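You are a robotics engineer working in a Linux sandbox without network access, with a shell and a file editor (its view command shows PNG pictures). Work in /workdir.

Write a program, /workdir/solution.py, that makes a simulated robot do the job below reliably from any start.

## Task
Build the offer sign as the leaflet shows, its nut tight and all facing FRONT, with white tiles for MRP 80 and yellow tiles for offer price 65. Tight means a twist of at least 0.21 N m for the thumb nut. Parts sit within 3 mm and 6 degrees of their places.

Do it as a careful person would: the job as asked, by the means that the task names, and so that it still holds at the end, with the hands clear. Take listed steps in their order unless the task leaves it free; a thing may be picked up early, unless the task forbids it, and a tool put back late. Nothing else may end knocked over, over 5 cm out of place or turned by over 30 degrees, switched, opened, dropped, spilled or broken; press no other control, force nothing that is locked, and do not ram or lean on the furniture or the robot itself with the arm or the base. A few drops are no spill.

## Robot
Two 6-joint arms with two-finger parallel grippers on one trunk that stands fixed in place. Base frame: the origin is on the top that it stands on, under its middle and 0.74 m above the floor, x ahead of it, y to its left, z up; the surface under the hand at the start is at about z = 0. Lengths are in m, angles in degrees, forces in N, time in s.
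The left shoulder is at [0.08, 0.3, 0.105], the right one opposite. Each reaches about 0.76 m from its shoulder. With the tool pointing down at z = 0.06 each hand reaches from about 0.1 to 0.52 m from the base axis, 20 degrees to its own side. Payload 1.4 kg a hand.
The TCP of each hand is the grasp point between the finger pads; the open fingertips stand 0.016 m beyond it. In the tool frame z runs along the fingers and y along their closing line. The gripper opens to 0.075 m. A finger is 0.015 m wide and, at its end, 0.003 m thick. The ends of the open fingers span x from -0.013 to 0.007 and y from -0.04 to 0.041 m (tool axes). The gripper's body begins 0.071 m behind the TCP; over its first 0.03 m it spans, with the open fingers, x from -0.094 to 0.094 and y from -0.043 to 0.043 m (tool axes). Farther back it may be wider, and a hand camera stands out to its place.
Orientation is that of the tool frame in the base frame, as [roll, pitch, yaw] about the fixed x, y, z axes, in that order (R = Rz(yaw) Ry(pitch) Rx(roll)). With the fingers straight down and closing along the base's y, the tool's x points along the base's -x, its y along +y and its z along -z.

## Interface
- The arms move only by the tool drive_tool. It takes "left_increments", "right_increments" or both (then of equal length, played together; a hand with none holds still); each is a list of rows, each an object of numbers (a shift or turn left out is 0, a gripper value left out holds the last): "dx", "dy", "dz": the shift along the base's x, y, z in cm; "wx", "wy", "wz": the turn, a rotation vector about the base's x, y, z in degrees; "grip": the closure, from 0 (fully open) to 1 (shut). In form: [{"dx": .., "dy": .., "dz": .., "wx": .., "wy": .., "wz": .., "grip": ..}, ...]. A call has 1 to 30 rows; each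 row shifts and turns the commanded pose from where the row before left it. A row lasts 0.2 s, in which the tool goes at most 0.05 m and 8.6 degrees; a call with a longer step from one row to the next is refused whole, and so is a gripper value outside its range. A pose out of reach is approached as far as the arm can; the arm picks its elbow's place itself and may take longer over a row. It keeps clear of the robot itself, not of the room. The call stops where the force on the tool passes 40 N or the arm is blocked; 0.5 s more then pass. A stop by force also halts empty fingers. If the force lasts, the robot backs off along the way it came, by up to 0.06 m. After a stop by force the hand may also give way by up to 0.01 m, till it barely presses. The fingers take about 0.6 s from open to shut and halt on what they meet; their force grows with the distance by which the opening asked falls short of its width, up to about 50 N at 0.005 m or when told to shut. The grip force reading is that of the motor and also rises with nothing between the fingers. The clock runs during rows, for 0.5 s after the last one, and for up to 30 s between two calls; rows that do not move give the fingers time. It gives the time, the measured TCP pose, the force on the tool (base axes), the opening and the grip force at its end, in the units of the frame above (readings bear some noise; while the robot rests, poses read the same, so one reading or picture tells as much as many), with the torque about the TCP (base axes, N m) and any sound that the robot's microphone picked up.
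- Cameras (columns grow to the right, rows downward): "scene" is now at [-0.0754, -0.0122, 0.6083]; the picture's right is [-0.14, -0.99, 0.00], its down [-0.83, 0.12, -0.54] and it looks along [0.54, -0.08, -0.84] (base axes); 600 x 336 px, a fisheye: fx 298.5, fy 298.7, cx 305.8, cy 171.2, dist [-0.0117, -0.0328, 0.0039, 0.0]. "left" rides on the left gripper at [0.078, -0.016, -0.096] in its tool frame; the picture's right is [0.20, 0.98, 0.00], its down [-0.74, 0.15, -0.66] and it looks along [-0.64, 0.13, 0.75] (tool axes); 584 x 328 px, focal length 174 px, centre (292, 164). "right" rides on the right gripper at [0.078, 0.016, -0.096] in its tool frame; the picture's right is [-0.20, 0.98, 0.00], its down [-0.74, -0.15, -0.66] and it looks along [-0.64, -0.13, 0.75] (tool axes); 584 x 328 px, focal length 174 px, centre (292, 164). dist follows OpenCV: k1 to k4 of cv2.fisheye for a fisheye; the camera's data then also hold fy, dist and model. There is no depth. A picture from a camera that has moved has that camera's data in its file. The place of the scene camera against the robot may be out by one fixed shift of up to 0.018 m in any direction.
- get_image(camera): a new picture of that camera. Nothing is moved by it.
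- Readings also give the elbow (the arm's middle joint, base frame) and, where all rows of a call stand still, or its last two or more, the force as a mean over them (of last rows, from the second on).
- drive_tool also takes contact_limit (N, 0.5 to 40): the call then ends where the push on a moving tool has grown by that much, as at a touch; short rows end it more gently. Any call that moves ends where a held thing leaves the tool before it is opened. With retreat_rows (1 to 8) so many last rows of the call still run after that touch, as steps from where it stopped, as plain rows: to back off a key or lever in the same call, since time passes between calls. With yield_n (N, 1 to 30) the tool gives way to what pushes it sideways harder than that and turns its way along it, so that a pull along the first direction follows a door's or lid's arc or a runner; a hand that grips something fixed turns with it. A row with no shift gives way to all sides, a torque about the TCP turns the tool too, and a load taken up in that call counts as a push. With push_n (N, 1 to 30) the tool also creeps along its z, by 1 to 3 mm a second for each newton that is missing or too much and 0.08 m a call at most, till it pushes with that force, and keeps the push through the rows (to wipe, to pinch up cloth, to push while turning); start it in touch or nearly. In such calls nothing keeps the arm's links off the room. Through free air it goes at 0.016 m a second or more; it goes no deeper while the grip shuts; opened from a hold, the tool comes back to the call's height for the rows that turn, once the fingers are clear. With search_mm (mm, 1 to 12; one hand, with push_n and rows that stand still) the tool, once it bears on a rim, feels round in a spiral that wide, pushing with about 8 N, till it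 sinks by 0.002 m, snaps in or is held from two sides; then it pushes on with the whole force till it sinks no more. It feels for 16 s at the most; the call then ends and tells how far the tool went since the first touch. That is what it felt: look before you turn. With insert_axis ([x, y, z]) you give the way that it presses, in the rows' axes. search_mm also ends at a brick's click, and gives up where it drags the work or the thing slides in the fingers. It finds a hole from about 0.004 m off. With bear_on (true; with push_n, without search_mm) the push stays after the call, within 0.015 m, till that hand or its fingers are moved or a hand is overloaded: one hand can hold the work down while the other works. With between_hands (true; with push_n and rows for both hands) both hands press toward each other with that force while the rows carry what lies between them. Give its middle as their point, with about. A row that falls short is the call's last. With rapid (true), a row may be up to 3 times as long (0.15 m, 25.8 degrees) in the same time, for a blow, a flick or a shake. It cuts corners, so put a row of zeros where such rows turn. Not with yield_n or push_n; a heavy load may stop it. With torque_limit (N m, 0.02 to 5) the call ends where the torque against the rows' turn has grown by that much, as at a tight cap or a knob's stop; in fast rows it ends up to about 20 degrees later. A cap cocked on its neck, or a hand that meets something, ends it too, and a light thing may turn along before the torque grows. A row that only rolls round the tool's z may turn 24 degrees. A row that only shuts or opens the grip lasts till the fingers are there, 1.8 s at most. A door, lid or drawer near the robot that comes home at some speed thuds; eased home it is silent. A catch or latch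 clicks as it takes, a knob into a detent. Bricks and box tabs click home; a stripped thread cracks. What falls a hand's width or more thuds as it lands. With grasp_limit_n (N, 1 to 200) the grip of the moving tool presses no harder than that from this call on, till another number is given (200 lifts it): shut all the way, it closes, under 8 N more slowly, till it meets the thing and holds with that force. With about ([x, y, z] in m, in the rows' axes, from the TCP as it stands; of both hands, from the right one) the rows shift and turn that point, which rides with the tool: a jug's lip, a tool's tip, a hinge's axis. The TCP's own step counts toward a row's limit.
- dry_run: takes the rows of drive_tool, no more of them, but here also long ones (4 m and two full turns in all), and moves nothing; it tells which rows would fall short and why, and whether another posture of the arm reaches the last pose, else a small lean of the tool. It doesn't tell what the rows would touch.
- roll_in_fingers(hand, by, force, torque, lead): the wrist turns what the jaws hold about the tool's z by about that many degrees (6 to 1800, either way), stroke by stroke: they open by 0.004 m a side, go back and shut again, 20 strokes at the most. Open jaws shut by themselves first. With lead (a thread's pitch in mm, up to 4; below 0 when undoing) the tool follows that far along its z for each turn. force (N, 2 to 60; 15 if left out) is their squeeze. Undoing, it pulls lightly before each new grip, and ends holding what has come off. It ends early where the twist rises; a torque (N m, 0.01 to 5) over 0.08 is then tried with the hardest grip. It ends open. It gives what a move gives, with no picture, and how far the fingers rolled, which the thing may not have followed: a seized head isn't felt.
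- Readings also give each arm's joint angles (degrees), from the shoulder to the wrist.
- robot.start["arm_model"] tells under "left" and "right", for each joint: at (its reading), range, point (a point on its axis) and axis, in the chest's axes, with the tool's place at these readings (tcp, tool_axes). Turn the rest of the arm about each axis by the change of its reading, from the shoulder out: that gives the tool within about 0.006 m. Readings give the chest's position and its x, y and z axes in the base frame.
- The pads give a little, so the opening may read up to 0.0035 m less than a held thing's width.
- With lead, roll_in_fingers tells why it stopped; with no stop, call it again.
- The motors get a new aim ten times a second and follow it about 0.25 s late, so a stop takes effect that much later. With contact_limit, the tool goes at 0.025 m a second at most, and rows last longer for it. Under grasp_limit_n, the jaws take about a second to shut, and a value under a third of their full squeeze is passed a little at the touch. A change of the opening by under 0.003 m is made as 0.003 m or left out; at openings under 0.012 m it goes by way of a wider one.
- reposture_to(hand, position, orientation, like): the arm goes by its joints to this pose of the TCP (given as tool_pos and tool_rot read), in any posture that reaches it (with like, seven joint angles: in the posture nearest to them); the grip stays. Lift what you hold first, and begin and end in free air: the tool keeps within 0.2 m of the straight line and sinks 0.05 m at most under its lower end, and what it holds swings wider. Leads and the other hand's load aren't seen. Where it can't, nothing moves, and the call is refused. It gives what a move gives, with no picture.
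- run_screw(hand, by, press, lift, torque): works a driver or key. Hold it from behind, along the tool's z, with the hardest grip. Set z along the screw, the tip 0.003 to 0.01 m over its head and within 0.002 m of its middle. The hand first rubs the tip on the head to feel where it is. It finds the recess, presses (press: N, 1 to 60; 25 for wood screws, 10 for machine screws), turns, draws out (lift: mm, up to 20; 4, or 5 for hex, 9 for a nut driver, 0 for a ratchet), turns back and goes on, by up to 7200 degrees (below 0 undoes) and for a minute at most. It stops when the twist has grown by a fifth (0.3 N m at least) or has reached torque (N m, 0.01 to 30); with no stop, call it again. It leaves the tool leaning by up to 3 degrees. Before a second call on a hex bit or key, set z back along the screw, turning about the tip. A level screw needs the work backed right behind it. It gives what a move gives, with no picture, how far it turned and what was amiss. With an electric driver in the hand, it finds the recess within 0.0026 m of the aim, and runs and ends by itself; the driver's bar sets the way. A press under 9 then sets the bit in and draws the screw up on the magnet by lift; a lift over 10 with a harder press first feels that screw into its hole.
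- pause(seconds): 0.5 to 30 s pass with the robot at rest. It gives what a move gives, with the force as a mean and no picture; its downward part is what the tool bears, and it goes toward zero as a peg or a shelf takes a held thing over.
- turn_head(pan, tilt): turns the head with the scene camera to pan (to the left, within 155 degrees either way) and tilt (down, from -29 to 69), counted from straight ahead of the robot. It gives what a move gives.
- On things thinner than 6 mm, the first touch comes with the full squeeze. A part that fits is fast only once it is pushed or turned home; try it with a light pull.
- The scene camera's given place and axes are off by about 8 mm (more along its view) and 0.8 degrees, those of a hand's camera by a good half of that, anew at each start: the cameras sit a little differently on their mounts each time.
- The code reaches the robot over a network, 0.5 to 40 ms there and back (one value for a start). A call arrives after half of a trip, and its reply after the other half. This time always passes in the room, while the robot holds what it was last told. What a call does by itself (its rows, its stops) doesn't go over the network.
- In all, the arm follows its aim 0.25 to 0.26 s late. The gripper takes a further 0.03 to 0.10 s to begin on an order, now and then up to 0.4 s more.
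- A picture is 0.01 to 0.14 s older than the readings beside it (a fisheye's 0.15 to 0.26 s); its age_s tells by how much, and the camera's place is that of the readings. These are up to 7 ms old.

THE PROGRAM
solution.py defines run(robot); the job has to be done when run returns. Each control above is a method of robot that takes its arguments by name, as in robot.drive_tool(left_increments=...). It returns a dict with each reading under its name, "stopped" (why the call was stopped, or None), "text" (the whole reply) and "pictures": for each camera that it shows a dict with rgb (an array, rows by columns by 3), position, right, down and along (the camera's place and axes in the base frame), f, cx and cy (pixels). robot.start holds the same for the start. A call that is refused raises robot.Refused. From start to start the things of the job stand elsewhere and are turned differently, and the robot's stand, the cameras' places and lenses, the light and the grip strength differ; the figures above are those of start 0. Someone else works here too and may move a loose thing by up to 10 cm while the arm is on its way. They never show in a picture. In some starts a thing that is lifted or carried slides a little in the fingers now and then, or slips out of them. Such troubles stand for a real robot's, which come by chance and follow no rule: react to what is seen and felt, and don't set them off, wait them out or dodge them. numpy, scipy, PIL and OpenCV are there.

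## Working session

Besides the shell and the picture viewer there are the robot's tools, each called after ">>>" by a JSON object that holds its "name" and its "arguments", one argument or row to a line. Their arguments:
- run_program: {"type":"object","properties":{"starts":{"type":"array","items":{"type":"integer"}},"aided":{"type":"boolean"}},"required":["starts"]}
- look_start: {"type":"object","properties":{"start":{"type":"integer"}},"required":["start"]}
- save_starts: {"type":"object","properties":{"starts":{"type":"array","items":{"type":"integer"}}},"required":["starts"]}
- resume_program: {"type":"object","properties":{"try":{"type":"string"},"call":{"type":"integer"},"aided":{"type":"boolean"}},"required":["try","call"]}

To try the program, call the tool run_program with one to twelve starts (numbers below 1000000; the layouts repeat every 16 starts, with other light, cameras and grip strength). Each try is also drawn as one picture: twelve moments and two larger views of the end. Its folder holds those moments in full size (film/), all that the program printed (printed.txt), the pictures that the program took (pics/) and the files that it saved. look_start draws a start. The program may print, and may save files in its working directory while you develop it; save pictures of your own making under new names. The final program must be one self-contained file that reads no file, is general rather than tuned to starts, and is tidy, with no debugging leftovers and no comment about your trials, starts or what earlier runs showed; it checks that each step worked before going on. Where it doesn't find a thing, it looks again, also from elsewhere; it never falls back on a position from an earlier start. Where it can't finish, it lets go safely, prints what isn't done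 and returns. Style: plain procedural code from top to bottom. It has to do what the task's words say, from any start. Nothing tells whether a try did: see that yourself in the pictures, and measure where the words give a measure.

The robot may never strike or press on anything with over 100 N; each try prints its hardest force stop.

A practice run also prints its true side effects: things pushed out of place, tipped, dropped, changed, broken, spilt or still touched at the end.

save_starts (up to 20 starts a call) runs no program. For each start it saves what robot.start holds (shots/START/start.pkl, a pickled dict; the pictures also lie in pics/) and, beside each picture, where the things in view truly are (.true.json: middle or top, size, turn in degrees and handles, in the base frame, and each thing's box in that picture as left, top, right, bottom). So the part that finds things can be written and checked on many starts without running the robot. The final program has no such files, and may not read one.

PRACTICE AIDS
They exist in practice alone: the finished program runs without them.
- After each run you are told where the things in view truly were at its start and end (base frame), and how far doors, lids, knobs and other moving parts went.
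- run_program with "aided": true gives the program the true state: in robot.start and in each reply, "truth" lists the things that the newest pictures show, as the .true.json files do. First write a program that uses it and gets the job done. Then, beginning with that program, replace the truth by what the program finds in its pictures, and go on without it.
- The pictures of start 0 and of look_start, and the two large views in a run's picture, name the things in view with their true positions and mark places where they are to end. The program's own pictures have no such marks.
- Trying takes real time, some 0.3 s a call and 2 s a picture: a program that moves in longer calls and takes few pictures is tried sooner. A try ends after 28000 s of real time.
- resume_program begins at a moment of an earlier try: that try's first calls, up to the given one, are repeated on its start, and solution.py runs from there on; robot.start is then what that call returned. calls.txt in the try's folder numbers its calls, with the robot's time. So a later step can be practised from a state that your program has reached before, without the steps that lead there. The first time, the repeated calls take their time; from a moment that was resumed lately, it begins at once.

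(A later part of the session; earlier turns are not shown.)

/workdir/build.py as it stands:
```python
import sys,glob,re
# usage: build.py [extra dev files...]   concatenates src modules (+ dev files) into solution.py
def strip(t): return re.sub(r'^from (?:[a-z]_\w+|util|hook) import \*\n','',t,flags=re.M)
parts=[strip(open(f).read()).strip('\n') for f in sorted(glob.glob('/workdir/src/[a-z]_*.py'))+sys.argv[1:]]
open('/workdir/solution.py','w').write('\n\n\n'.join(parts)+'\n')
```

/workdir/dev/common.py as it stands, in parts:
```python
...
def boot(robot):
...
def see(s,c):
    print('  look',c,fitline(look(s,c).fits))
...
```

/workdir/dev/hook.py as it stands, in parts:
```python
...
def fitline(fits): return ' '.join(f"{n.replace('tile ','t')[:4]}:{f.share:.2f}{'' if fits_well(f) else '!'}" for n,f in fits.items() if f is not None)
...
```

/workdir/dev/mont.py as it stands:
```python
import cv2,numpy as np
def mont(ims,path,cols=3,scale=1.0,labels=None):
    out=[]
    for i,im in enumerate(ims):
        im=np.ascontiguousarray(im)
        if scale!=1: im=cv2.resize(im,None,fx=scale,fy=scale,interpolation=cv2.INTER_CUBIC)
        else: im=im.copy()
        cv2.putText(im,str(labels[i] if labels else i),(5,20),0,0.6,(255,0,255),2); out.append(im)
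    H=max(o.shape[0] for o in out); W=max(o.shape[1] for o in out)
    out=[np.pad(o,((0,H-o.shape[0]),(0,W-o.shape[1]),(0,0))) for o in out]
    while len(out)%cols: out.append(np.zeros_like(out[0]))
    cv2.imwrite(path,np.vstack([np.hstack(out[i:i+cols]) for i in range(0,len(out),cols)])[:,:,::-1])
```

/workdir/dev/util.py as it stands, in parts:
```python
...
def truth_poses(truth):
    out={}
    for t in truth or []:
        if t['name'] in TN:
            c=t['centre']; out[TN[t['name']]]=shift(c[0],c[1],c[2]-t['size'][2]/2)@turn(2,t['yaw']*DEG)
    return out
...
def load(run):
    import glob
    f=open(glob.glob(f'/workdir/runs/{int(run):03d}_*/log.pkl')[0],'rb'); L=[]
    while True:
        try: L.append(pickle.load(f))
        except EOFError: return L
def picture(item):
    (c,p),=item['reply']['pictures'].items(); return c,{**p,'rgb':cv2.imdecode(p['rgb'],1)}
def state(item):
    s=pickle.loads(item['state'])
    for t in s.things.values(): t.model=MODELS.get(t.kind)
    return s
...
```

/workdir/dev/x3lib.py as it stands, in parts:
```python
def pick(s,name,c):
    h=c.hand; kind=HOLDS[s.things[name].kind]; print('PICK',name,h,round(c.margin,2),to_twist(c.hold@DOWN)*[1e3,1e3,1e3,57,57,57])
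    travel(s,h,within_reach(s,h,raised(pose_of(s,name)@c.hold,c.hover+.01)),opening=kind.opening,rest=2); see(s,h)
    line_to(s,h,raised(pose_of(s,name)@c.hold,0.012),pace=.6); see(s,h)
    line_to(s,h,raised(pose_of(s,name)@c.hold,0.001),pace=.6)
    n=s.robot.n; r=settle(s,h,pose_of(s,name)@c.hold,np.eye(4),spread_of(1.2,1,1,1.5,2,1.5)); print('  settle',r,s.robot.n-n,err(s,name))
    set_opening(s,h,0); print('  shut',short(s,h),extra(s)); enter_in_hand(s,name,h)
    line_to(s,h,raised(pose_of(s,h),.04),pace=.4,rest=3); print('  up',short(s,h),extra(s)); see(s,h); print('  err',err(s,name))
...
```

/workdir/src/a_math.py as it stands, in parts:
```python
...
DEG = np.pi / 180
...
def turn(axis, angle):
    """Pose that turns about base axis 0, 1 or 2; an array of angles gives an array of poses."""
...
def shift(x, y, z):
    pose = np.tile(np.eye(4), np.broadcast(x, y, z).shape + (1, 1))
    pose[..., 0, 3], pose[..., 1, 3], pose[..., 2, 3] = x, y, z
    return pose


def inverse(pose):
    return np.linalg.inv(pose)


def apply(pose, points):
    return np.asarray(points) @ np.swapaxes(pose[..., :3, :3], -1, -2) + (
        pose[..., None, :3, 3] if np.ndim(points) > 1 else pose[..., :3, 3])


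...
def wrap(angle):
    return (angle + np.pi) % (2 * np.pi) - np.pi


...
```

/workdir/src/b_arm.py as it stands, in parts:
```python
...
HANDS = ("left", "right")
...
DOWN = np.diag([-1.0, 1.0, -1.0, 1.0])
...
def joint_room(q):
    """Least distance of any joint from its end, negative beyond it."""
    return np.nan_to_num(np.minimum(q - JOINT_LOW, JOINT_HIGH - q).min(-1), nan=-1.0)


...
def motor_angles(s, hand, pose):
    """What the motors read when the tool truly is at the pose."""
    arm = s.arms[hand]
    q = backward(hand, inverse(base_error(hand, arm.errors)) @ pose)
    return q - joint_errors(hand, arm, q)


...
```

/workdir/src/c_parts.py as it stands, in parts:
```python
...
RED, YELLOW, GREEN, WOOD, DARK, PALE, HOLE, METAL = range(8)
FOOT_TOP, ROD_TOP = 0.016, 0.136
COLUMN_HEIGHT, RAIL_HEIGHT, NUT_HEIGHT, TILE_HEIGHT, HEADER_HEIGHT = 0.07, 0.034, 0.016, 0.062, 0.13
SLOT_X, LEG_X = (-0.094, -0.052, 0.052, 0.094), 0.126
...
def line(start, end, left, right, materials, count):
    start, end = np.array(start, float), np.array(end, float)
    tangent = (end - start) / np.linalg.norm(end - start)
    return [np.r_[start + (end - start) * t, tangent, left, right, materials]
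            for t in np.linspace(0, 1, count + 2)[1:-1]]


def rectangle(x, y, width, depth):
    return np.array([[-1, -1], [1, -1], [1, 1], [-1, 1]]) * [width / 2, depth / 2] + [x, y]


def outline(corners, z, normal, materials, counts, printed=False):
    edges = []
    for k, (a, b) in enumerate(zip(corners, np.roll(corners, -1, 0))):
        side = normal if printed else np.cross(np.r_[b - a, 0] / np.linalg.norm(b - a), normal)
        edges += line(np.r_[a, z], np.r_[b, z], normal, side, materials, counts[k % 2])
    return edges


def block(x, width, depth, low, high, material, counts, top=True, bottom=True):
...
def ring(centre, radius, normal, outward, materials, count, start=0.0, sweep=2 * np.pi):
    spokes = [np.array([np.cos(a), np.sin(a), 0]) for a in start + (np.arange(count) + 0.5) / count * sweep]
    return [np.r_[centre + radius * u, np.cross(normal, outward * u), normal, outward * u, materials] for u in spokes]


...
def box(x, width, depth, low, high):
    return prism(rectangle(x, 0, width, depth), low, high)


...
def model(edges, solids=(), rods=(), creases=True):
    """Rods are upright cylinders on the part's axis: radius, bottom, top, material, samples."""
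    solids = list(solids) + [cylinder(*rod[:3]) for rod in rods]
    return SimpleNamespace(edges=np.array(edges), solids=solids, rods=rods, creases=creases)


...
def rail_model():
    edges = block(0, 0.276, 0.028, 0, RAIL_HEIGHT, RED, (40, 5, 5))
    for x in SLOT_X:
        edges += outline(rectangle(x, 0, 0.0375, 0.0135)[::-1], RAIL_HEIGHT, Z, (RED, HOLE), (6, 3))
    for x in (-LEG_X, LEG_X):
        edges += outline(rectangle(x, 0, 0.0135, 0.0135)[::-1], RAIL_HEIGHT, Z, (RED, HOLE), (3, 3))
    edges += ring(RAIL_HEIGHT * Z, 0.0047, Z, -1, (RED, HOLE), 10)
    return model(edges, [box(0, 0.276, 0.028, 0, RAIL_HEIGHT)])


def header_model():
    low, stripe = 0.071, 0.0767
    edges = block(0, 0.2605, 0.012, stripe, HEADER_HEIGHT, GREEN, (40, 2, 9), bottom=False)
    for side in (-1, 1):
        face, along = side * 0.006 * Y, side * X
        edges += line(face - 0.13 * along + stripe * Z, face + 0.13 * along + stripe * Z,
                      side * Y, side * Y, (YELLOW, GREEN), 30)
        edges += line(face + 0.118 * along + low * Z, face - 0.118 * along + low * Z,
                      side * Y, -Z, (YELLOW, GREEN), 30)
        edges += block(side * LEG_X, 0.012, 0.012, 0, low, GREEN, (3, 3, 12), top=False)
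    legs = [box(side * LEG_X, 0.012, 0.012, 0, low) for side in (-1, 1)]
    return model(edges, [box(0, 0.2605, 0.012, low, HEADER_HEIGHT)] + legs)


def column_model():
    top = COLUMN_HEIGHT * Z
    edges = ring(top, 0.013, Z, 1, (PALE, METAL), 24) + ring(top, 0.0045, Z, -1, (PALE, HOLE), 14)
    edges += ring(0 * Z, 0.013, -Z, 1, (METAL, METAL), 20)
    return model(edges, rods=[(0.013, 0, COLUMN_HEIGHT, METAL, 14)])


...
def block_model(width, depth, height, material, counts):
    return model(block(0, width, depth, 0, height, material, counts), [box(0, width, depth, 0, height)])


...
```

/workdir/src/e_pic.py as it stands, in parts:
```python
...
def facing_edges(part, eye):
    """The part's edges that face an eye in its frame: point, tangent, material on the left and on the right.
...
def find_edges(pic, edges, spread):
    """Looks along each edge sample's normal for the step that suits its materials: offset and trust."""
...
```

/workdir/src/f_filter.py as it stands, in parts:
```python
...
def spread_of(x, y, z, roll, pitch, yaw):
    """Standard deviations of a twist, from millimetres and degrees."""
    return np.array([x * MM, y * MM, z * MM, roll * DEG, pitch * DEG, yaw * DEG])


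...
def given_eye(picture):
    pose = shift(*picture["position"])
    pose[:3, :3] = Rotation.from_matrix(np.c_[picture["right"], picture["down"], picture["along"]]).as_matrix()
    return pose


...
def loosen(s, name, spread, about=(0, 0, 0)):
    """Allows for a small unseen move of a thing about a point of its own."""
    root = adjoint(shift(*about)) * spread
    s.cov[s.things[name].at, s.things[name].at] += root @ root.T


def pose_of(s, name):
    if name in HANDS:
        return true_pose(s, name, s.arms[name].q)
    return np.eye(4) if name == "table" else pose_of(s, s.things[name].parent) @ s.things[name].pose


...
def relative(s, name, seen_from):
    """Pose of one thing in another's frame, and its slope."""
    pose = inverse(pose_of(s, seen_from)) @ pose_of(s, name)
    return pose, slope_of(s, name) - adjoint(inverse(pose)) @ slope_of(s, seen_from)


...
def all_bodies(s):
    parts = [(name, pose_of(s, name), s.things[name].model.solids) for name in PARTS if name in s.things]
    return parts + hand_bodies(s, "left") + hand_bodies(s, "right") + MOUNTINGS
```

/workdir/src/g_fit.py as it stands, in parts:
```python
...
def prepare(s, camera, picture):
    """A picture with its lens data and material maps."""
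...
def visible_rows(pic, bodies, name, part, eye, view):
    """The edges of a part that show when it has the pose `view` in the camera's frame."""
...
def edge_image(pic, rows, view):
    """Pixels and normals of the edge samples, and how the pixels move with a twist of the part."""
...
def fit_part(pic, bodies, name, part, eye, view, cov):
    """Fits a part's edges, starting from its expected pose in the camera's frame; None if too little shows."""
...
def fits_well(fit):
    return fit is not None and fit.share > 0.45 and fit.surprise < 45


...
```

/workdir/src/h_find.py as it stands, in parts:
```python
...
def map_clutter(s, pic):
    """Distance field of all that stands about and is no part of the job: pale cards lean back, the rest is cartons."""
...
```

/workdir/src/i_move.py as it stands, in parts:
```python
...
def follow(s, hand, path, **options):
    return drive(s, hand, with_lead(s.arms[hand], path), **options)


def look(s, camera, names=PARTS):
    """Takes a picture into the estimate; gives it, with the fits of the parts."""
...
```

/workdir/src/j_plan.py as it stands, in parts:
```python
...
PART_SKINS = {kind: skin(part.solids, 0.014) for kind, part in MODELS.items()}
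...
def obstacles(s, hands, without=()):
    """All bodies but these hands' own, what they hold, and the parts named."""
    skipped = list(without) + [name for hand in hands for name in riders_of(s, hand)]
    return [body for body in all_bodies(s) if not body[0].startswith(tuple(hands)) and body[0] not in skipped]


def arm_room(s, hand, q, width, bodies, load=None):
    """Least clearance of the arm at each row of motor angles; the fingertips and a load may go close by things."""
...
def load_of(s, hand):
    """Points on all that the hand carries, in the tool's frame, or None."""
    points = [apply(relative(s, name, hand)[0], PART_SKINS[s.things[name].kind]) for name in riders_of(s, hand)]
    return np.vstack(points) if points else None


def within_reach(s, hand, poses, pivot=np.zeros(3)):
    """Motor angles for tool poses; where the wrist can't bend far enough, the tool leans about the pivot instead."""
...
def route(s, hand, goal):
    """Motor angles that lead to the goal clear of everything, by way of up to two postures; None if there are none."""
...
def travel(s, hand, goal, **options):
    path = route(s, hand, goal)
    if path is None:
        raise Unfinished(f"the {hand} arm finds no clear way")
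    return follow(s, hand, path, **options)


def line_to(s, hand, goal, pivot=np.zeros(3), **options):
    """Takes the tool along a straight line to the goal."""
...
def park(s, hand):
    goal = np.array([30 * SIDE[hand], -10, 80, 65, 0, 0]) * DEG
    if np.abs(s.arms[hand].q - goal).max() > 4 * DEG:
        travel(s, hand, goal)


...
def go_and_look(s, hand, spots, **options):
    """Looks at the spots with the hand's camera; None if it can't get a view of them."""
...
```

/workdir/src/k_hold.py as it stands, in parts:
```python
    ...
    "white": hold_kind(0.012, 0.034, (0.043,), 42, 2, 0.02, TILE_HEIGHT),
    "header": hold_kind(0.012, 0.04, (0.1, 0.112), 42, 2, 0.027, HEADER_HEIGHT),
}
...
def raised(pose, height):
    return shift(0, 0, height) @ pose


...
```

View /workdir/v/a.png

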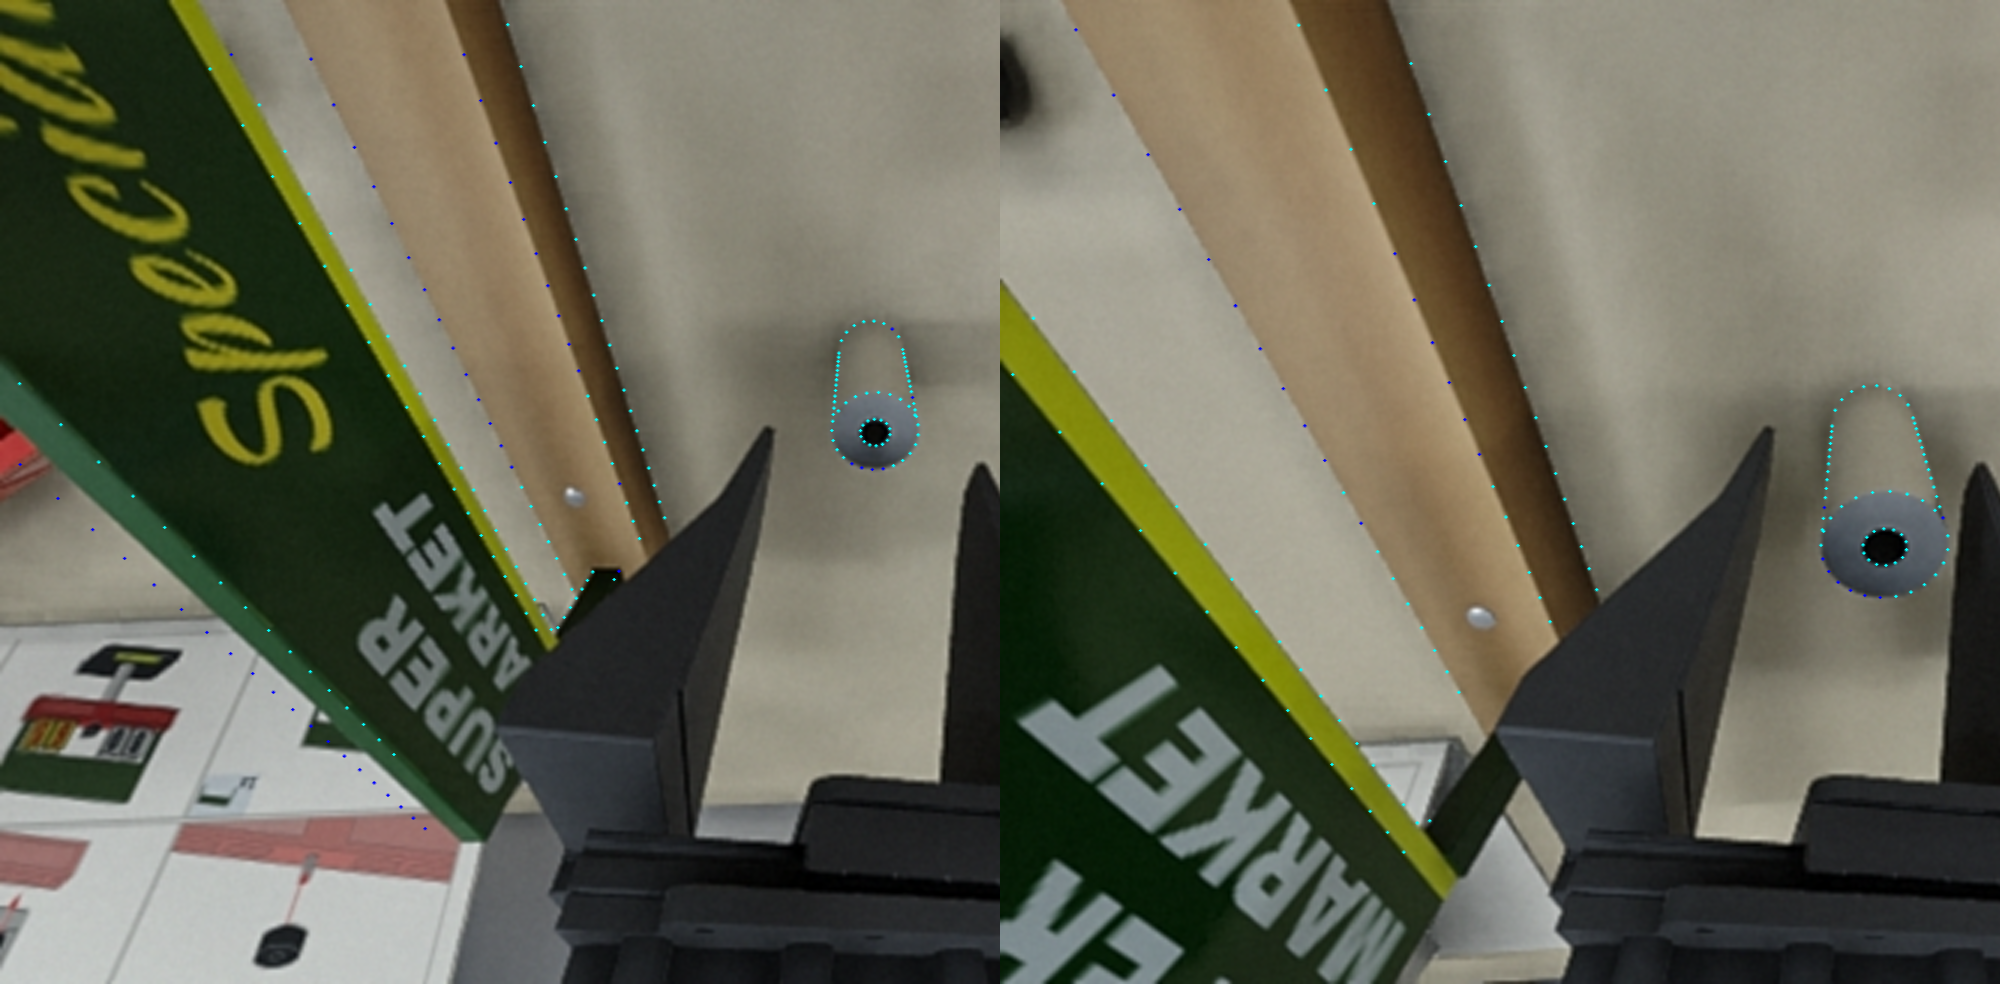

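```bash
cd /workdir/dev && cat > t11.py <<'E'
from util import *
import glob
out=[]
for run in (5,6,7,9,10,11):
    try: L=load(run)
    except Exception as e: print(run,e); continue
    T={}
    for it in L:
        T.update(truth_poses(it['reply'].get('truth')))
        if it['name']=='get_image' and it['args']['camera']!='scene' and 'header' in T:
            c,p=picture(it); e=given_eye(p)
            for side in(-1,1):
                P=apply(inverse(e)@T['header'],[side*.126,0,.08]); u=P[:2]/P[2]*174+[292,164]
                if P[2]>0 and 50<u[0]<534 and 40<u[1]<240: out.append((np.linalg.norm(P),run,it['n'],u,p['rgb']))
out.sort(key=lambda o:o[0]); ims=[]
for d,run,n,u,rgb in out[:12]:
    x,y=u.astype(int); ims.append(np.pad(rgb,((70,70),(70,70),(0,0)))[y:y+140,x:x+140])
mont(ims,'/workdir/v/a.png',4,3,[f'{o[1]}/{o[2]} {o[0]:.2f}' for o in out[:12]])
E
python t11.py
```

```text
Traceback (most recent call last):
  File "/workdir/dev/t11.py", line 9, in <module>
    T.update(truth_poses(it['reply'].get('truth')))
                         ~~^^^^^^^^^
TypeError: list indices must be integers or slices, not str
```

View /workdir/v/a.png

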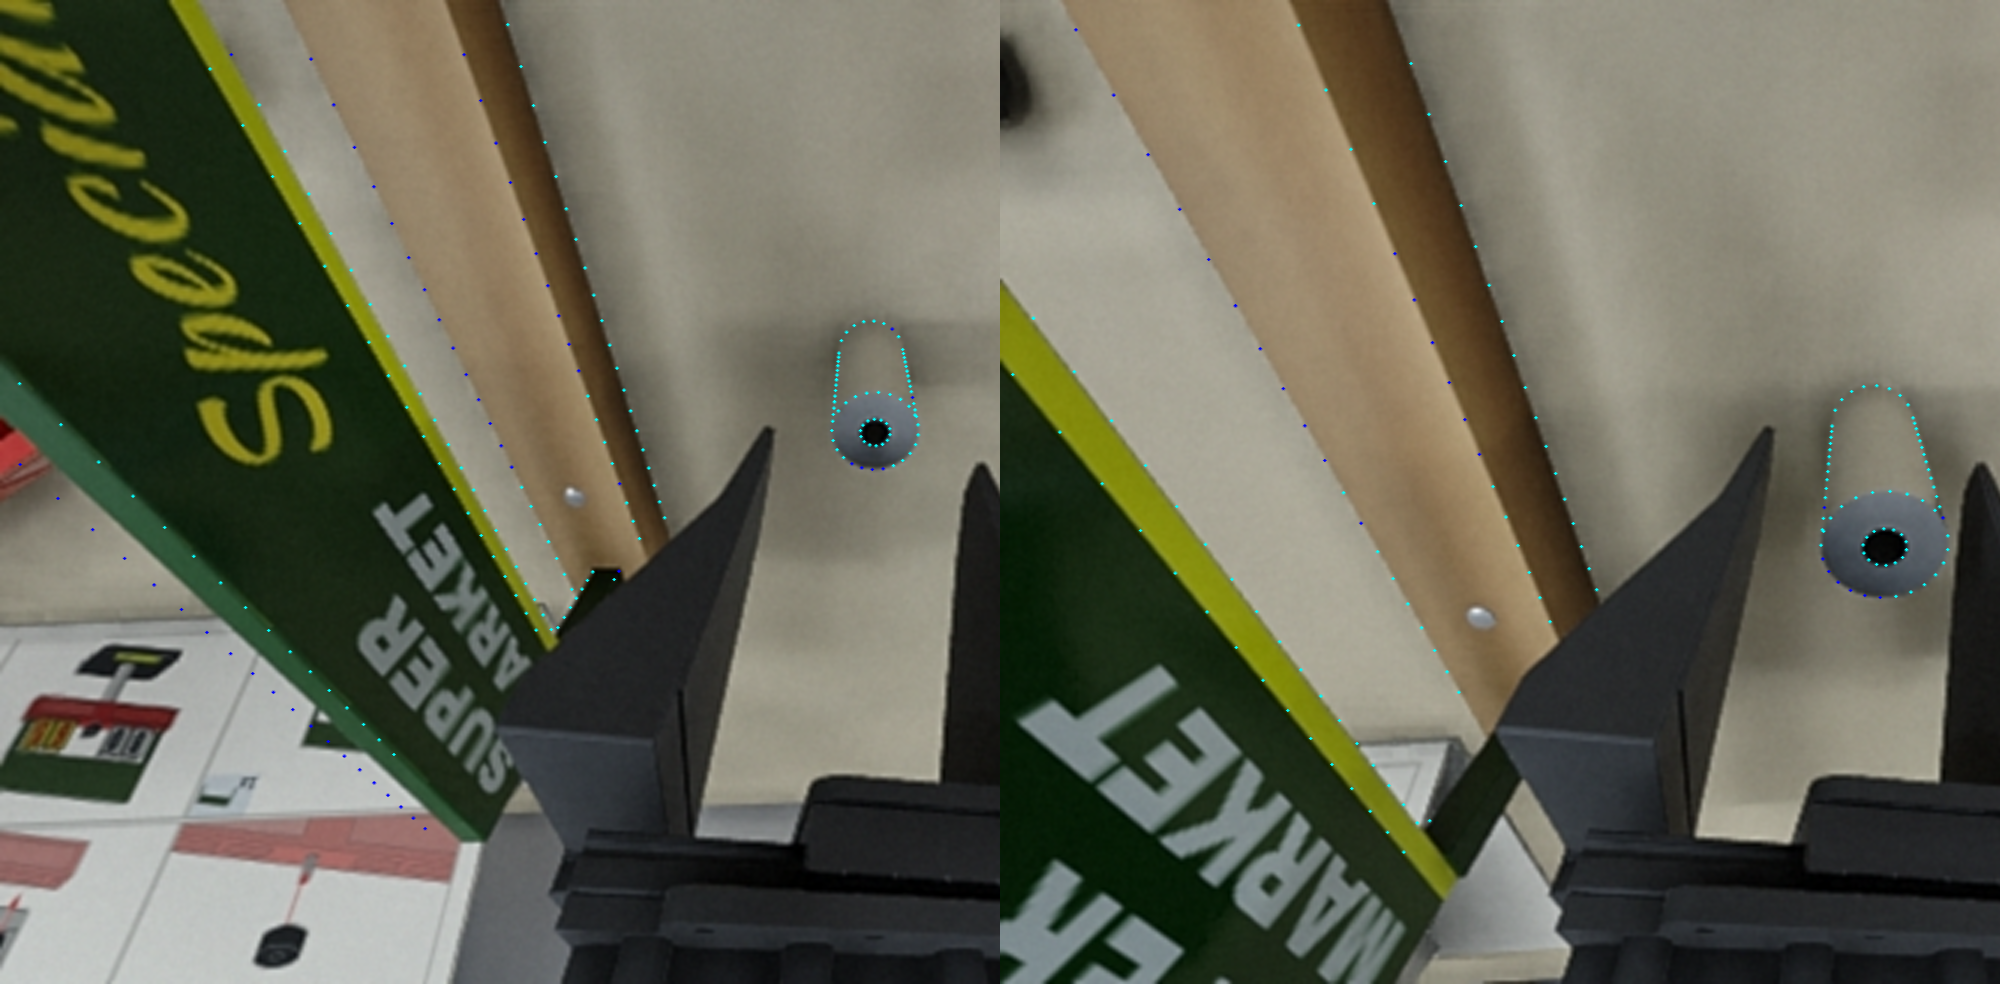

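```bash
cd /workdir && sed -i 's/edges = block(0, 0.2605, 0.012, stripe/edges = block(0, 0.2605, 0.005, stripe/; s/face, along = side \* 0.006 \* Y/face, along = side * 0.0025 * Y/; s/\[box(0, 0.2605, 0.012, low, HEADER_HEIGHT)\]/[box(0, 0.2605, 0.005, low, HEADER_HEIGHT)]/' src/c_parts.py && cat > dev/x5.py <<'E'
def close_look(s,h,spot,n=4,dmin=.07,dmax=.13,el=(70,115),seed=0):
    arm,mount,random,count=s.arms[h],s.things[h+' camera'].pose,np.random.default_rng(seed),20000
    d=random.uniform(dmin,dmax,count); az=random.uniform(-np.pi,np.pi,count)
    eyes=shift(*spot)@turn(2,az)@turn(1,random.uniform(*el,count)*DEG)@shift(0,0,-d)@turn(2,random.uniform(-np.pi,np.pi,count))@turn(0,random.uniform(-25,0,count)*DEG)@turn(1,random.uniform(-40,40,count)*DEG)
    q=motor_angles(s,h,eyes@inverse(mount)); ok=np.flatnonzero(joint_room(q)>3*DEG)[:2500]
    ok=ok[arm_room(s,h,q[ok],arm.width,obstacles(s,[h]))>.018]; used=[]
    for k in ok[np.argsort(d[ok])]:
        if len(used)<n and all(abs(wrap(az[k]-az[u]))>25*DEG for u in used):
            path=route(s,h,q[k])
            if path is None: continue
            used.append(k); r=follow(s,h,path,rest=3); p=look(s,h); print('close',s.robot.n,r,round(d[k],3),fitline(p.fits))
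def run(robot):
    s=boot(robot); pic=look(s,'scene',[]); map_clutter(s,pic)
    for h in HANDS:
        for k,n in enumerate(('foot','nut','rail')):
            p=go_and_look(s,h,apply(pose_of(s,n),PART_SKINS[n][::9]),seed=k); print('survey',h,p and fitline(p.fits))
        park(s,h)
    close_look(s,'right',apply(pose_of(s,'foot'),[0,0,.125]),2,.06,.1); park(s,'right')
    c=SimpleNamespace(hand='left',hold=shift(0,0,.105)@turn(1,-14*DEG)@DOWN,hover=.055,margin=1); pick(s,'header',c)
    line_to(s,'left',raised(pose_of(s,'left'),.04),pace=.5)
    travel(s,'left',within_reach(s,'left',shift(.3,.06,.11)@turn(2,-45*DEG)@inverse(s.things['header'].pose)),pace=.5,rest=3); loosen(s,'header',spread_of(2,1,2,1,2,1),(0,0,.1))
    P=pose_of(s,'header'); go_and_look(s,'right',apply(P,PART_SKINS['header'][::5]))
    close_look(s,'right',apply(pose_of(s,'header'),[.126,0,.02]),3); close_look(s,'right',apply(pose_of(s,'header'),[.126,0,.09]),2,el=(90,140)); park(s,'right')
    close_look(s,'right',apply(pose_of(s,'stand'),[-.126,0,.028]),1,el=(150,178))
    park(s,'right'); park(s,'left')
    c=SimpleNamespace(hand='right',hold=shift(0,0,.043)@DOWN,hover=.047,margin=1); pick(s,'tile 0',c)
    close_look(s,'right',apply(pose_of(s,'rack'),[-.05,-.035,.02]),0)
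    travel(s,'right',within_reach(s,'right',shift(.2,-.2,.12)@turn(2,45*DEG)@inverse(s.things['tile 0'].pose)),pace=.5,rest=3); see(s,'right')
E
python build.py dev/hook.py dev/common.py dev/x3lib.py dev/x5.py
```

```text
(no output)
```

>>> {"name": "run_program", "arguments": {
  "starts": [3],
  "aided": true
}}

```text
start 3: the program ran to its end; ended at 125 s after 56 calls; force stops 0; side effects: sign tile zero is still touched; sign header is still touched; picture: runs/012_start3/film.png
truly, at the start (base frame, m): sign foot middle [0.165, -0.127, 0.068], turned -155.0 degrees; sign column middle [0.211, 0.199, 0.035], turned -171.0 degrees; price rail middle [0.363, -0.17, 0.017], turned -60.0 degrees; zero tile middle [0.19, -0.29, 0.037], turned -90.0 degrees; five tile middle [0.26, -0.29, 0.037], turned -90.0 degrees; six tile middle [0.26, -0.34, 0.037], turned -90.0 degrees; header board middle [0.285, 0.125, 0.071], turned 0.0 degrees; thumb nut middle [0.204, 0.059, 0.008], turned 94.0 degrees; flush block carton middle [0.399, 0.36, 0.035], turned -88.0 degrees; rose soap carton middle [0.321, 0.36, 0.043], turned -93.0 degrees; flush block carton middle [0.399, 0.455, 0.035], turned -92.0 degrees; moth ball carton middle [0.243, 0.36, 0.037], turned -89.0 degrees; seven tile middle [0.26, -0.39, 0.037], turned -90.0 degrees; rose soap carton middle [0.321, 0.455, 0.043], turned -88.0 degrees; leaflet middle [0.569, -0.156, 0.133], turned -89.0 degrees; three tile middle [0.19, -0.34, 0.037], turned -90.0 degrees
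truly, at the end (base frame, m): sign foot middle [0.165, -0.127, 0.068], turned -155.0 degrees; sign column middle [0.211, 0.199, 0.035], turned -171.0 degrees; price rail middle [0.363, -0.17, 0.017], turned -60.0 degrees; zero tile middle [0.201, -0.201, 0.146], turned 45.0 degrees; eight tile middle [0.19, -0.39, 0.037], turned -90.0 degrees; five tile middle [0.26, -0.29, 0.037], turned -90.0 degrees; six tile middle [0.26, -0.34, 0.037], turned -90.0 degrees; header board middle [0.352, 0.472, 0.268], turned 31.0 degrees; thumb nut middle [0.204, 0.059, 0.008], turned 94.0 degrees; three tile middle [0.19, -0.34, 0.037], turned -90.0 degrees; seven tile middle [0.26, -0.39, 0.037], turned -90.0 degrees; rose soap carton middle [0.321, 0.455, 0.043], turned -88.0 degrees; flush block carton middle [0.399, 0.455, 0.035], turned -92.0 degrees; rose soap carton middle [0.321, 0.36, 0.043], turned -93.0 degrees; moth ball carton middle [0.243, 0.455, 0.037], turned -93.0 degrees; flush block carton middle [0.399, 0.36, 0.035], turned -88.0 degrees
survey left foot:0.92 rail:1.00 rack:0.76 stan:1.00 nut:0.97 t0:0.75 t1:0.55 t2:0.90 t3:0.75 t4:0.60 t5:0.75
survey left None
survey left foot:0.77 rail:0.92 head:1.00 stan:0.75
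survey right None
survey right foot:0.79 head:1.00 stan:1.00 nut:1.00
survey right rail:0.99 head:0.90 stan:0.88 nut:0.61
close 17 None 0.06 foot:1.00 rail:0.99 head:0.97 stan:0.76 t3:0.75 t4:0.63 t5:0.95
close 19 None 0.06 foot:1.00 head:0.96 stan:0.89 nut:1.00
PICK header left 1 [  0.     0.   105.     0.   -13.93   0.  ]
  look left rail:0.94 head:0.35! stan:0.83 colu:1.00
  look left rail:1.00 head:0.31! stan:0.50 colu:1.00
  settle 0.7205189630156705 0 [-0.45  0.42 -0.03  1.87  0.03  0.18]
  shut #26 t=54.9 p=[286.9 123.8 110.8] F=[ 4.84 -4.09  2.81] T=[-0.01, 0.21, -0.05] w=7.3 stop=None []
  up #27 t=57.2 p=[284.6 126.1 147.1] F=[-3.91  4.63 -5.16] T=[-0.1, -0.02, -0.1] w=7.3 stop=None []
  look left rail:0.96 head:0.55 stan:0.82 colu:1.00
  err [-1.45  1.88  1.05  2.36  1.02  0.35]
close 34 None 0.073 head:0.97 stan:0.76
close 36 None 0.074 head:0.79 stan:0.60
close 39 None 0.101 rail:0.78 head:0.31! rack:0.70 t1:0.00! t2:0.25!
close 41 None 0.071 head:0.58
close 43 None 0.075 head:0.76 stan:0.68
PICK tile 0 right 1 [ 0.  0. 43.  0.  0.  0.]
  look right rail:1.00 rack:0.66 t0:0.79 t1:0.86 t2:0.71 t3:0.79 t4:0.64
  look right rack:0.72 t0:0.71 t1:0.38! t2:0.65 t3:0.79 t4:0.86
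  settle 0.7243283346532944 0 [ 0.12 -0.38 -0.    0.04  0.04  0.07]
  shut #51 t=112.8 p=[ 192.8 -289.6   48.2] F=[-0.69 -1.75  3.63] T=[-0.09, 0.06, 0.07] w=10.9 stop=None []
  up #52 t=115.1 p=[ 190.8 -288.7   87.2] F=[ 0.35  0.21 -4.28] T=[-0.07, -0.03, -0.05] w=10.9 stop=None []
  look right rack:0.94 t0:0.78 t3:0.82 t4:0.68 t5:0.62
  err [-0.37 -1.17 -0.13 -0.34 -0.18  0.01]
  look right foot:0.98 rail:1.00 head:1.00 rack:0.46 stan:0.93 nut:1.00 colu:0.96 t0:0.83 t1:0.73 t3:0.89 t4:0.96 t5:1.00
```

```bash
cd /workdir/dev && cat > t12.py <<'E'
from util import *
L={it['n']:it for it in load(sys.argv[1])}; ns=[int(x) for x in sys.argv[2].split(',')]
mont([picture(L[n])[1]['rgb'] for n in ns],'/workdir/v/a.png',int(sys.argv[3]),float(sys.argv[4]),ns)
E
python t12.py 12 17,19,32,34,36,39,41,43,56 3 1.1
```

```text
(no output)
```

View /workdir/v/a.png

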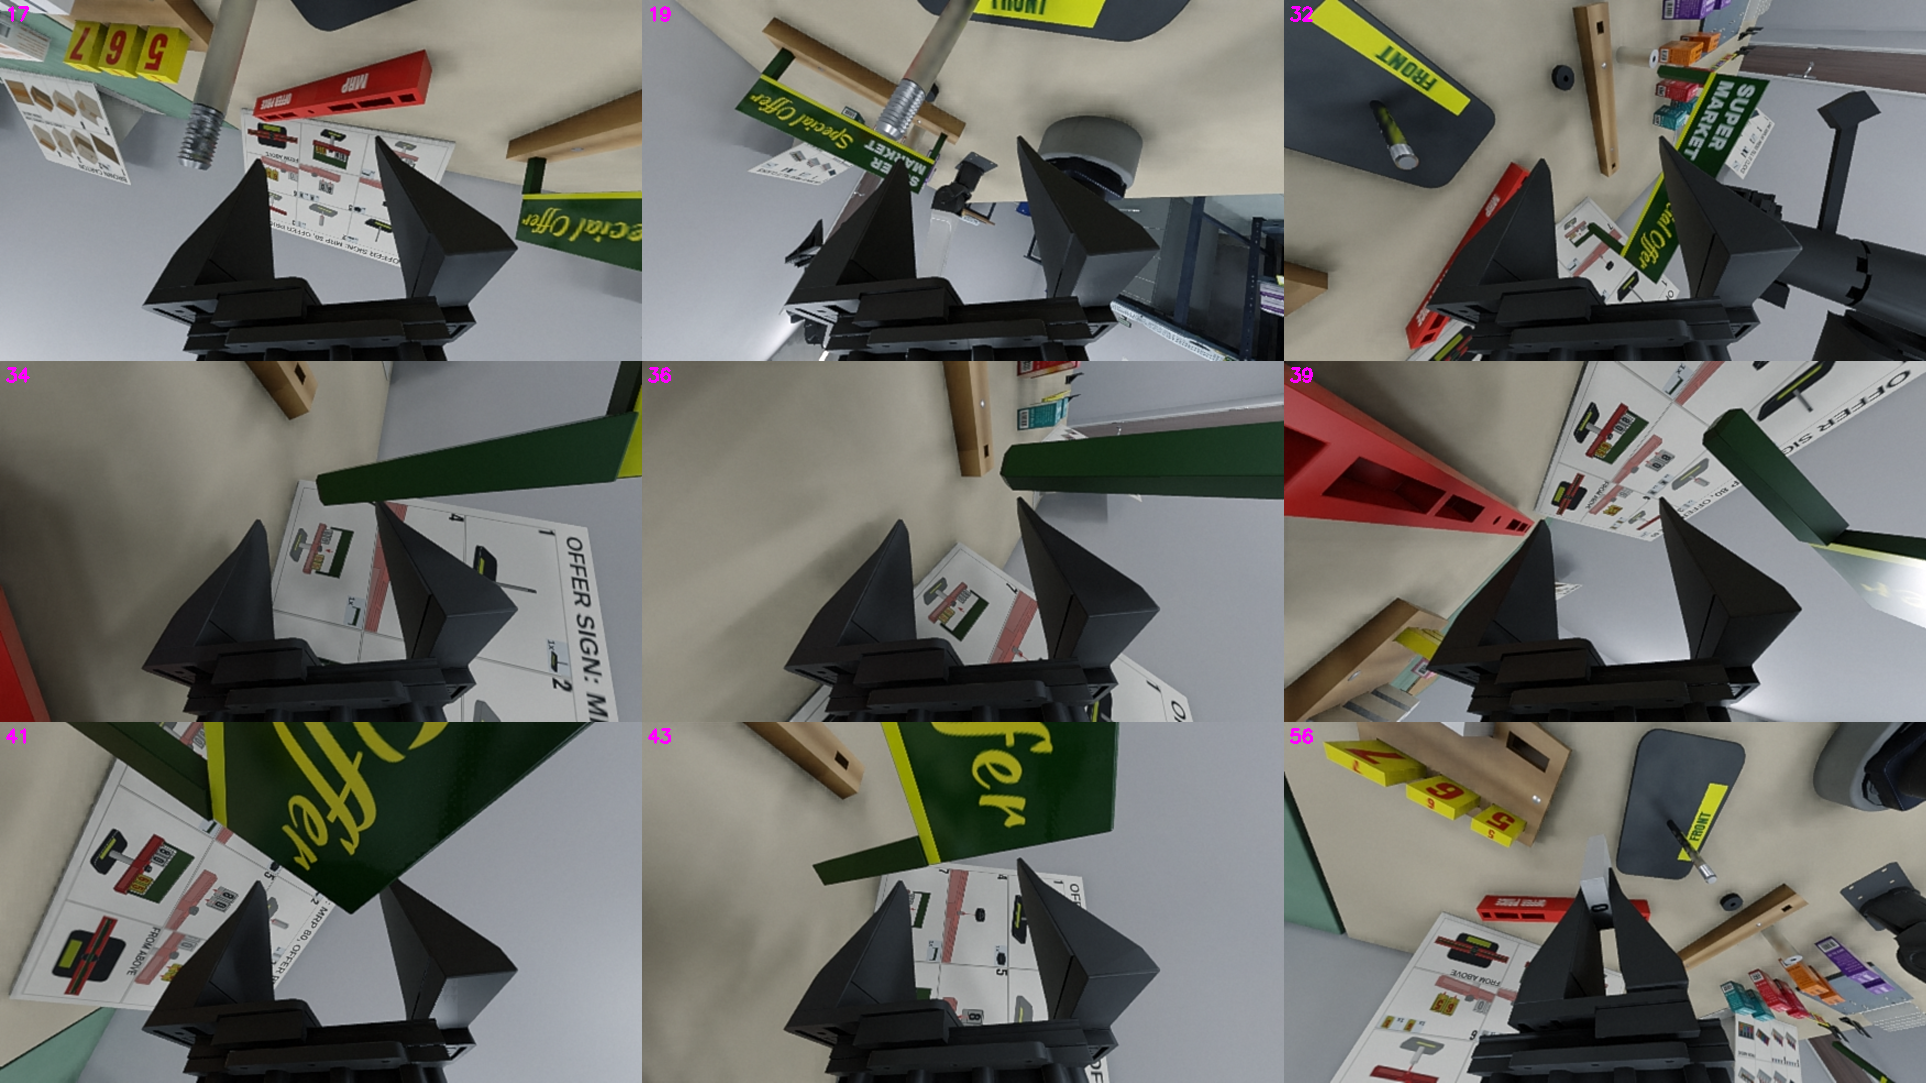

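```bash
cd /workdir/dev && python - <<'E'
import json,glob
t=json.load(open(glob.glob('/workdir/shots/3/pics/*scene*.true.json')[0])); t=t if isinstance(t,list) else t.get('things',t)
for x in t:
    if any(k in x['name'] for k in('header','rail','zero','nut','column','foot')): print(x)
E
cat > calib.py <<'E'
from util import *
def calibrate(runs,name,make,p0,free,maxd=.3,iters=3,kind=None):
    data=[]
    for run in runs:
        for it in load(run):
            if it['name']!='get_image' or not it['state'] or it['args']['camera']=='scene': continue
            s=state(it)
            if name not in s.things: continue
            c,p=picture(it); v,sl=relative(s,name,c+' camera')
            if np.linalg.norm(v[:3,3])>maxd: continue
            pic=prepare(s,c,p); data.append([pic,all_bodies(s),pose_of(s,pic.camera),v,sl@s.cov@sl.T+np.diag(spread_of(1.5,1.5,1.5,1,1,1)**2),(run,it['n'])])
    p=dict(p0)
    for _ in range(iters):
        part=make(**p); H=np.eye(len(free))/(3e-3)**2*.01; g=np.zeros(len(free)); used=0; rs=[]
        for d in data:
            pic,bodies,eye,v,cov,tag=d
            f=fit_part(pic,bodies,name,part,eye,v,cov)
            if not fits_well(f) or f.found.sum()<25: continue
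            rows=visible_rows(pic,bodies,name,part,eye,f.view); e=edge_image(pic,rows,f.view); off,tr=find_edges(pic,e,np.full(len(rows),2.0))
            allr=facing_edges(part,inverse(f.view)[:3,3]); J=[]
            for k in free:
                r2=facing_edges(make(**{**p,k:p[k]+1e-5}),inverse(f.view)[:3,3])
                j=np.linalg.norm(rows[:,None,:3]-r2[None,:,:3],axis=2).argmin(1); dd=(r2[j,:3]-rows[:,:3])/1e-5; dd[np.abs(dd).max(1)>5]=0
                J.append((e.slope[:,:3]*dd).sum(1))
            J=np.array(J).T; w=tr/(1+(off/1.2)**2)**2; A=e.slope; P=A.T@(A*w[:,None])+np.linalg.inv(cov); B=A.T@(J*w[:,None]); Pi=np.linalg.inv(P)
            H+=J.T@(J*w[:,None])-B.T@Pi@B; g+=J.T@(w*off)-B.T@Pi@(A.T@(w*off)); used+=1; rs.append(f.share)
        dx=np.linalg.solve(H,g); sd=np.sqrt(np.diag(np.linalg.inv(H)))
        for k,x in zip(free,dx): p[k]+=x
        print(used,len(data),round(np.mean(rs),3),' '.join(f'{k}={p[k]*1e3:.2f}±{e*1e3:.2f}' for k,e in zip(free,sd)))
    return p
E
cat > t13.py <<'E'
from calib import *
def make(L,t,low,stripe,lx,lw,ld,top):
    edges = block(0, L, t, stripe, top, GREEN, (40, 2, 9), bottom=False)
    for side in (-1, 1):
        face, along = side * t/2 * Y, side * X
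        edges += line(face - 0.13 * along + stripe * Z, face + 0.13 * along + stripe * Z, side * Y, side * Y, (YELLOW, GREEN), 30)
        edges += line(face + 0.118 * along + low * Z, face - 0.118 * along + low * Z, side * Y, -Z, (YELLOW, GREEN), 30)
        edges += block(side * lx, lw, ld, 0, low, GREEN, (3, 3, 12), top=False)
    legs = [box(side * lx, lw, ld, 0, low) for side in (-1, 1)]
    return model(edges, [box(0, L, t, low, top)] + legs)
calibrate([10,11,12],'header',make,dict(L=.263,t=.008,low=.071,stripe=.0767,lx=.126,lw=.012,ld=.012,top=.13),['L','t','low','stripe','lx','lw','ld'],maxd=.35)
E
python t13.py
```

```text
{'name': 'sign foot', 'centre': [0.165, -0.127, 0.068], 'size': [0.16, 0.11, 0.136], 'yaw': -155.0, 'tilt': 0, 'foot_top_z': [0.0, 0.136], 'box': [264, 106, 347, 179]}
{'name': 'sign column', 'centre': [0.211, 0.199, 0.035], 'size': [0.026, 0.026, 0.07], 'yaw': -171.0, 'tilt': 0, 'foot_top_z': [0.0, 0.07], 'box': [144, 156, 168, 179]}
{'name': 'price rail', 'centre': [0.363, -0.17, 0.017], 'size': [0.276, 0.028, 0.034], 'yaw': -60.0, 'tilt': 0, 'foot_top_z': [0.0, 0.034], 'box': [247, 32, 333, 110]}
{'name': 'zero tile', 'centre': [0.19, -0.29, 0.037], 'size': [0.036, 0.012, 0.062], 'yaw': -90.0, 'tilt': 0, 'foot_top_z': [0.006, 0.068], 'box': [360, 90, 381, 112]}
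{'name': 'header board', 'centre': [0.285, 0.125, 0.071], 'size': [0.264, 0.012, 0.13], 'yaw': 0.0, 'tilt': 0, 'foot_top_z': [0.006, 0.136], 'box': [150, 55, 201, 183]}
{'name': 'thumb nut', 'centre': [0.204, 0.059, 0.008], 'size': [0.032, 0.032, 0.016], 'yaw': 94.0, 'tilt': 0, 'foot_top_z': [0.0, 0.016], 'box': [210, 146, 226, 162]}
17 25 0.856 L=264.10±1.05 t=7.90±0.17 low=70.81±0.26 stripe=76.49±0.24 lx=126.49±0.43 lw=11.89±0.18 ld=11.61±0.32
17 25 0.875 L=265.08±1.20 t=7.88±0.18 low=70.66±0.27 stripe=76.34±0.25 lx=126.96±0.52 lw=11.87±0.18 ld=11.54±0.29
17 25 0.872 L=265.93±1.18 t=7.90±0.17 low=70.55±0.26 stripe=76.24±0.25 lx=127.37±0.51 lw=11.85±0.18 ld=11.57±0.29
```

```bash
cd /workdir/dev && sed -i "s/^calibrate.*/calibrate([10,11,12],'header',make,dict(L=.264,t=.008,low=.071,stripe=.0767,lx=.126,lw=.012,ld=.012,top=.13),['low','stripe','top'],maxd=.35,iters=2)/" t13.py && cat >> t13.py <<'E'
def rail(s1,s2,sw,sd,hw,hd,r,lx):
    edges = block(0, 0.276, 0.028, 0, RAIL_HEIGHT, RED, (40, 5, 5))
    for x in (-s2,-s1,s1,s2): edges += outline(rectangle(x, 0, sw, sd)[::-1], RAIL_HEIGHT, Z, (RED, HOLE), (6, 3))
    for x in (-lx, lx): edges += outline(rectangle(x, 0, hw, hd)[::-1], RAIL_HEIGHT, Z, (RED, HOLE), (3, 3))
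    edges += ring(RAIL_HEIGHT * Z, r, Z, -1, (RED, HOLE), 10)
    return model(edges, [box(0, 0.276, 0.028, 0, RAIL_HEIGHT)])
calibrate([10,11,12],'rail',rail,dict(s1=.052,s2=.094,sw=.0375,sd=.0135,hw=.0135,hd=.0135,r=.0047,lx=.126),['s1','s2','sw','sd','hw','hd','r','lx'],maxd=.25,iters=2)
calibrate([10,11,12],'stand',lambda a,b,c:block_model(a,b,c,WOOD,(30,6,4)),dict(a=.3,b=.04,c=.028),['a','b','c'],iters=2)
calibrate([10,11,12],'rack',lambda a,b,c:block_model(a,b,c,WOOD,(20,14,4)),dict(a=.165,b=.115,c=.022),['a','b','c'],iters=2)
E
python t13.py
```

```text
17 25 0.846 low=70.34±0.62 stripe=76.02±0.61 top=129.44±0.58
16 25 0.856 low=69.70±0.59 stripe=75.38±0.59 top=128.87±0.55
3 8 0.912 s1=52.04±0.22 s2=94.14±0.23 sw=37.55±0.26 sd=13.66±0.16 hw=13.45±0.38 hd=13.61±0.33 r=4.72±0.20 lx=126.22±0.27
3 8 0.908 s1=52.04±0.22 s2=94.16±0.23 sw=37.56±0.26 sd=13.69±0.16 hw=13.43±0.38 hd=13.65±0.32 r=4.73±0.20 lx=126.24±0.27
11 17 0.743 a=300.34±1.93 b=39.79±0.37 c=28.04±0.31
11 17 0.747 a=300.54±1.91 b=39.69±0.37 c=28.08±0.31
6 11 0.872 a=165.49±1.19 b=114.92±0.78 c=21.89±0.26
7 11 0.859 a=165.51±1.02 b=114.94±0.70 c=21.86±0.26
```

```bash
cd /workdir && python - <<'E'
p='src/c_parts.py'; t=open(p).read()
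a=t.index('def header_model'); b=t.index('def column_model')
t=t[:a]+'''def header_model():
    low, stripe = 0.0708, 0.0765
    edges = block(0, 0.264, 0.008, stripe, HEADER_HEIGHT, GREEN, (40, 2, 9), bottom=False)
    for side in (-1, 1):
        face, along = side * 0.004 * Y, side * X
        edges += line(face - 0.13 * along + stripe * Z, face + 0.13 * along + stripe * Z,
                      side * Y, side * Y, (YELLOW, GREEN), 30)
        edges += line(face + 0.118 * along + low * Z, face - 0.118 * along + low * Z,
                      side * Y, -Z, (YELLOW, GREEN), 30)
        edges += block(side * LEG_X, 0.012, 0.012, 0.0008, low, GREEN, (3, 3, 14), top=False)
    legs = [box(side * LEG_X, 0.012, 0.012, 0, low) for side in (-1, 1)]
    return model(edges, [box(0, 0.264, 0.008, low, HEADER_HEIGHT)] + legs)


'''+t[b:]
t=t.replace('0.0375, 0.0135','0.0376, 0.0136').replace('0.0135, 0.0135','0.0136, 0.0136')
open(p,'w').write(t)
E
sed -i 's/"header": hold_kind(0.012/"header": hold_kind(0.008/' src/k_hold.py; cd dev && cat > t14.py <<'E'
from util import *
L={it['n']:it for it in load(11)}; s=state(L[38]); h='left'
seat=shift(0,0,ROD_TOP+.014); inh=s.things['column'].pose
for yaw in range(0,360,30):
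    q=within_reach(s,h,pose_of(s,'foot')@seat@turn(2,yaw*DEG)@inverse(inh),inh[:3,3])
    if joint_room(q)>-.01:
        t=time.time(); r=route(s,h,q)
        print(yaw,q/DEG,arm_room(s,h,np.array([s.arms[h].q,q]),s.arms[h].width,obstacles(s,[h]),load_of(s,h)),r and len(r),time.time()-t)
print(s.arms['right'].q/DEG)
E
python t14.py
```

```text
150 [-76.46  25.63  63.89  75.94 -10.61  93.93] [ 0.03 -0.03] None 0.7028989791870117
[ 51.81   0.74  95.02  85.49   1.19 -53.77]
```

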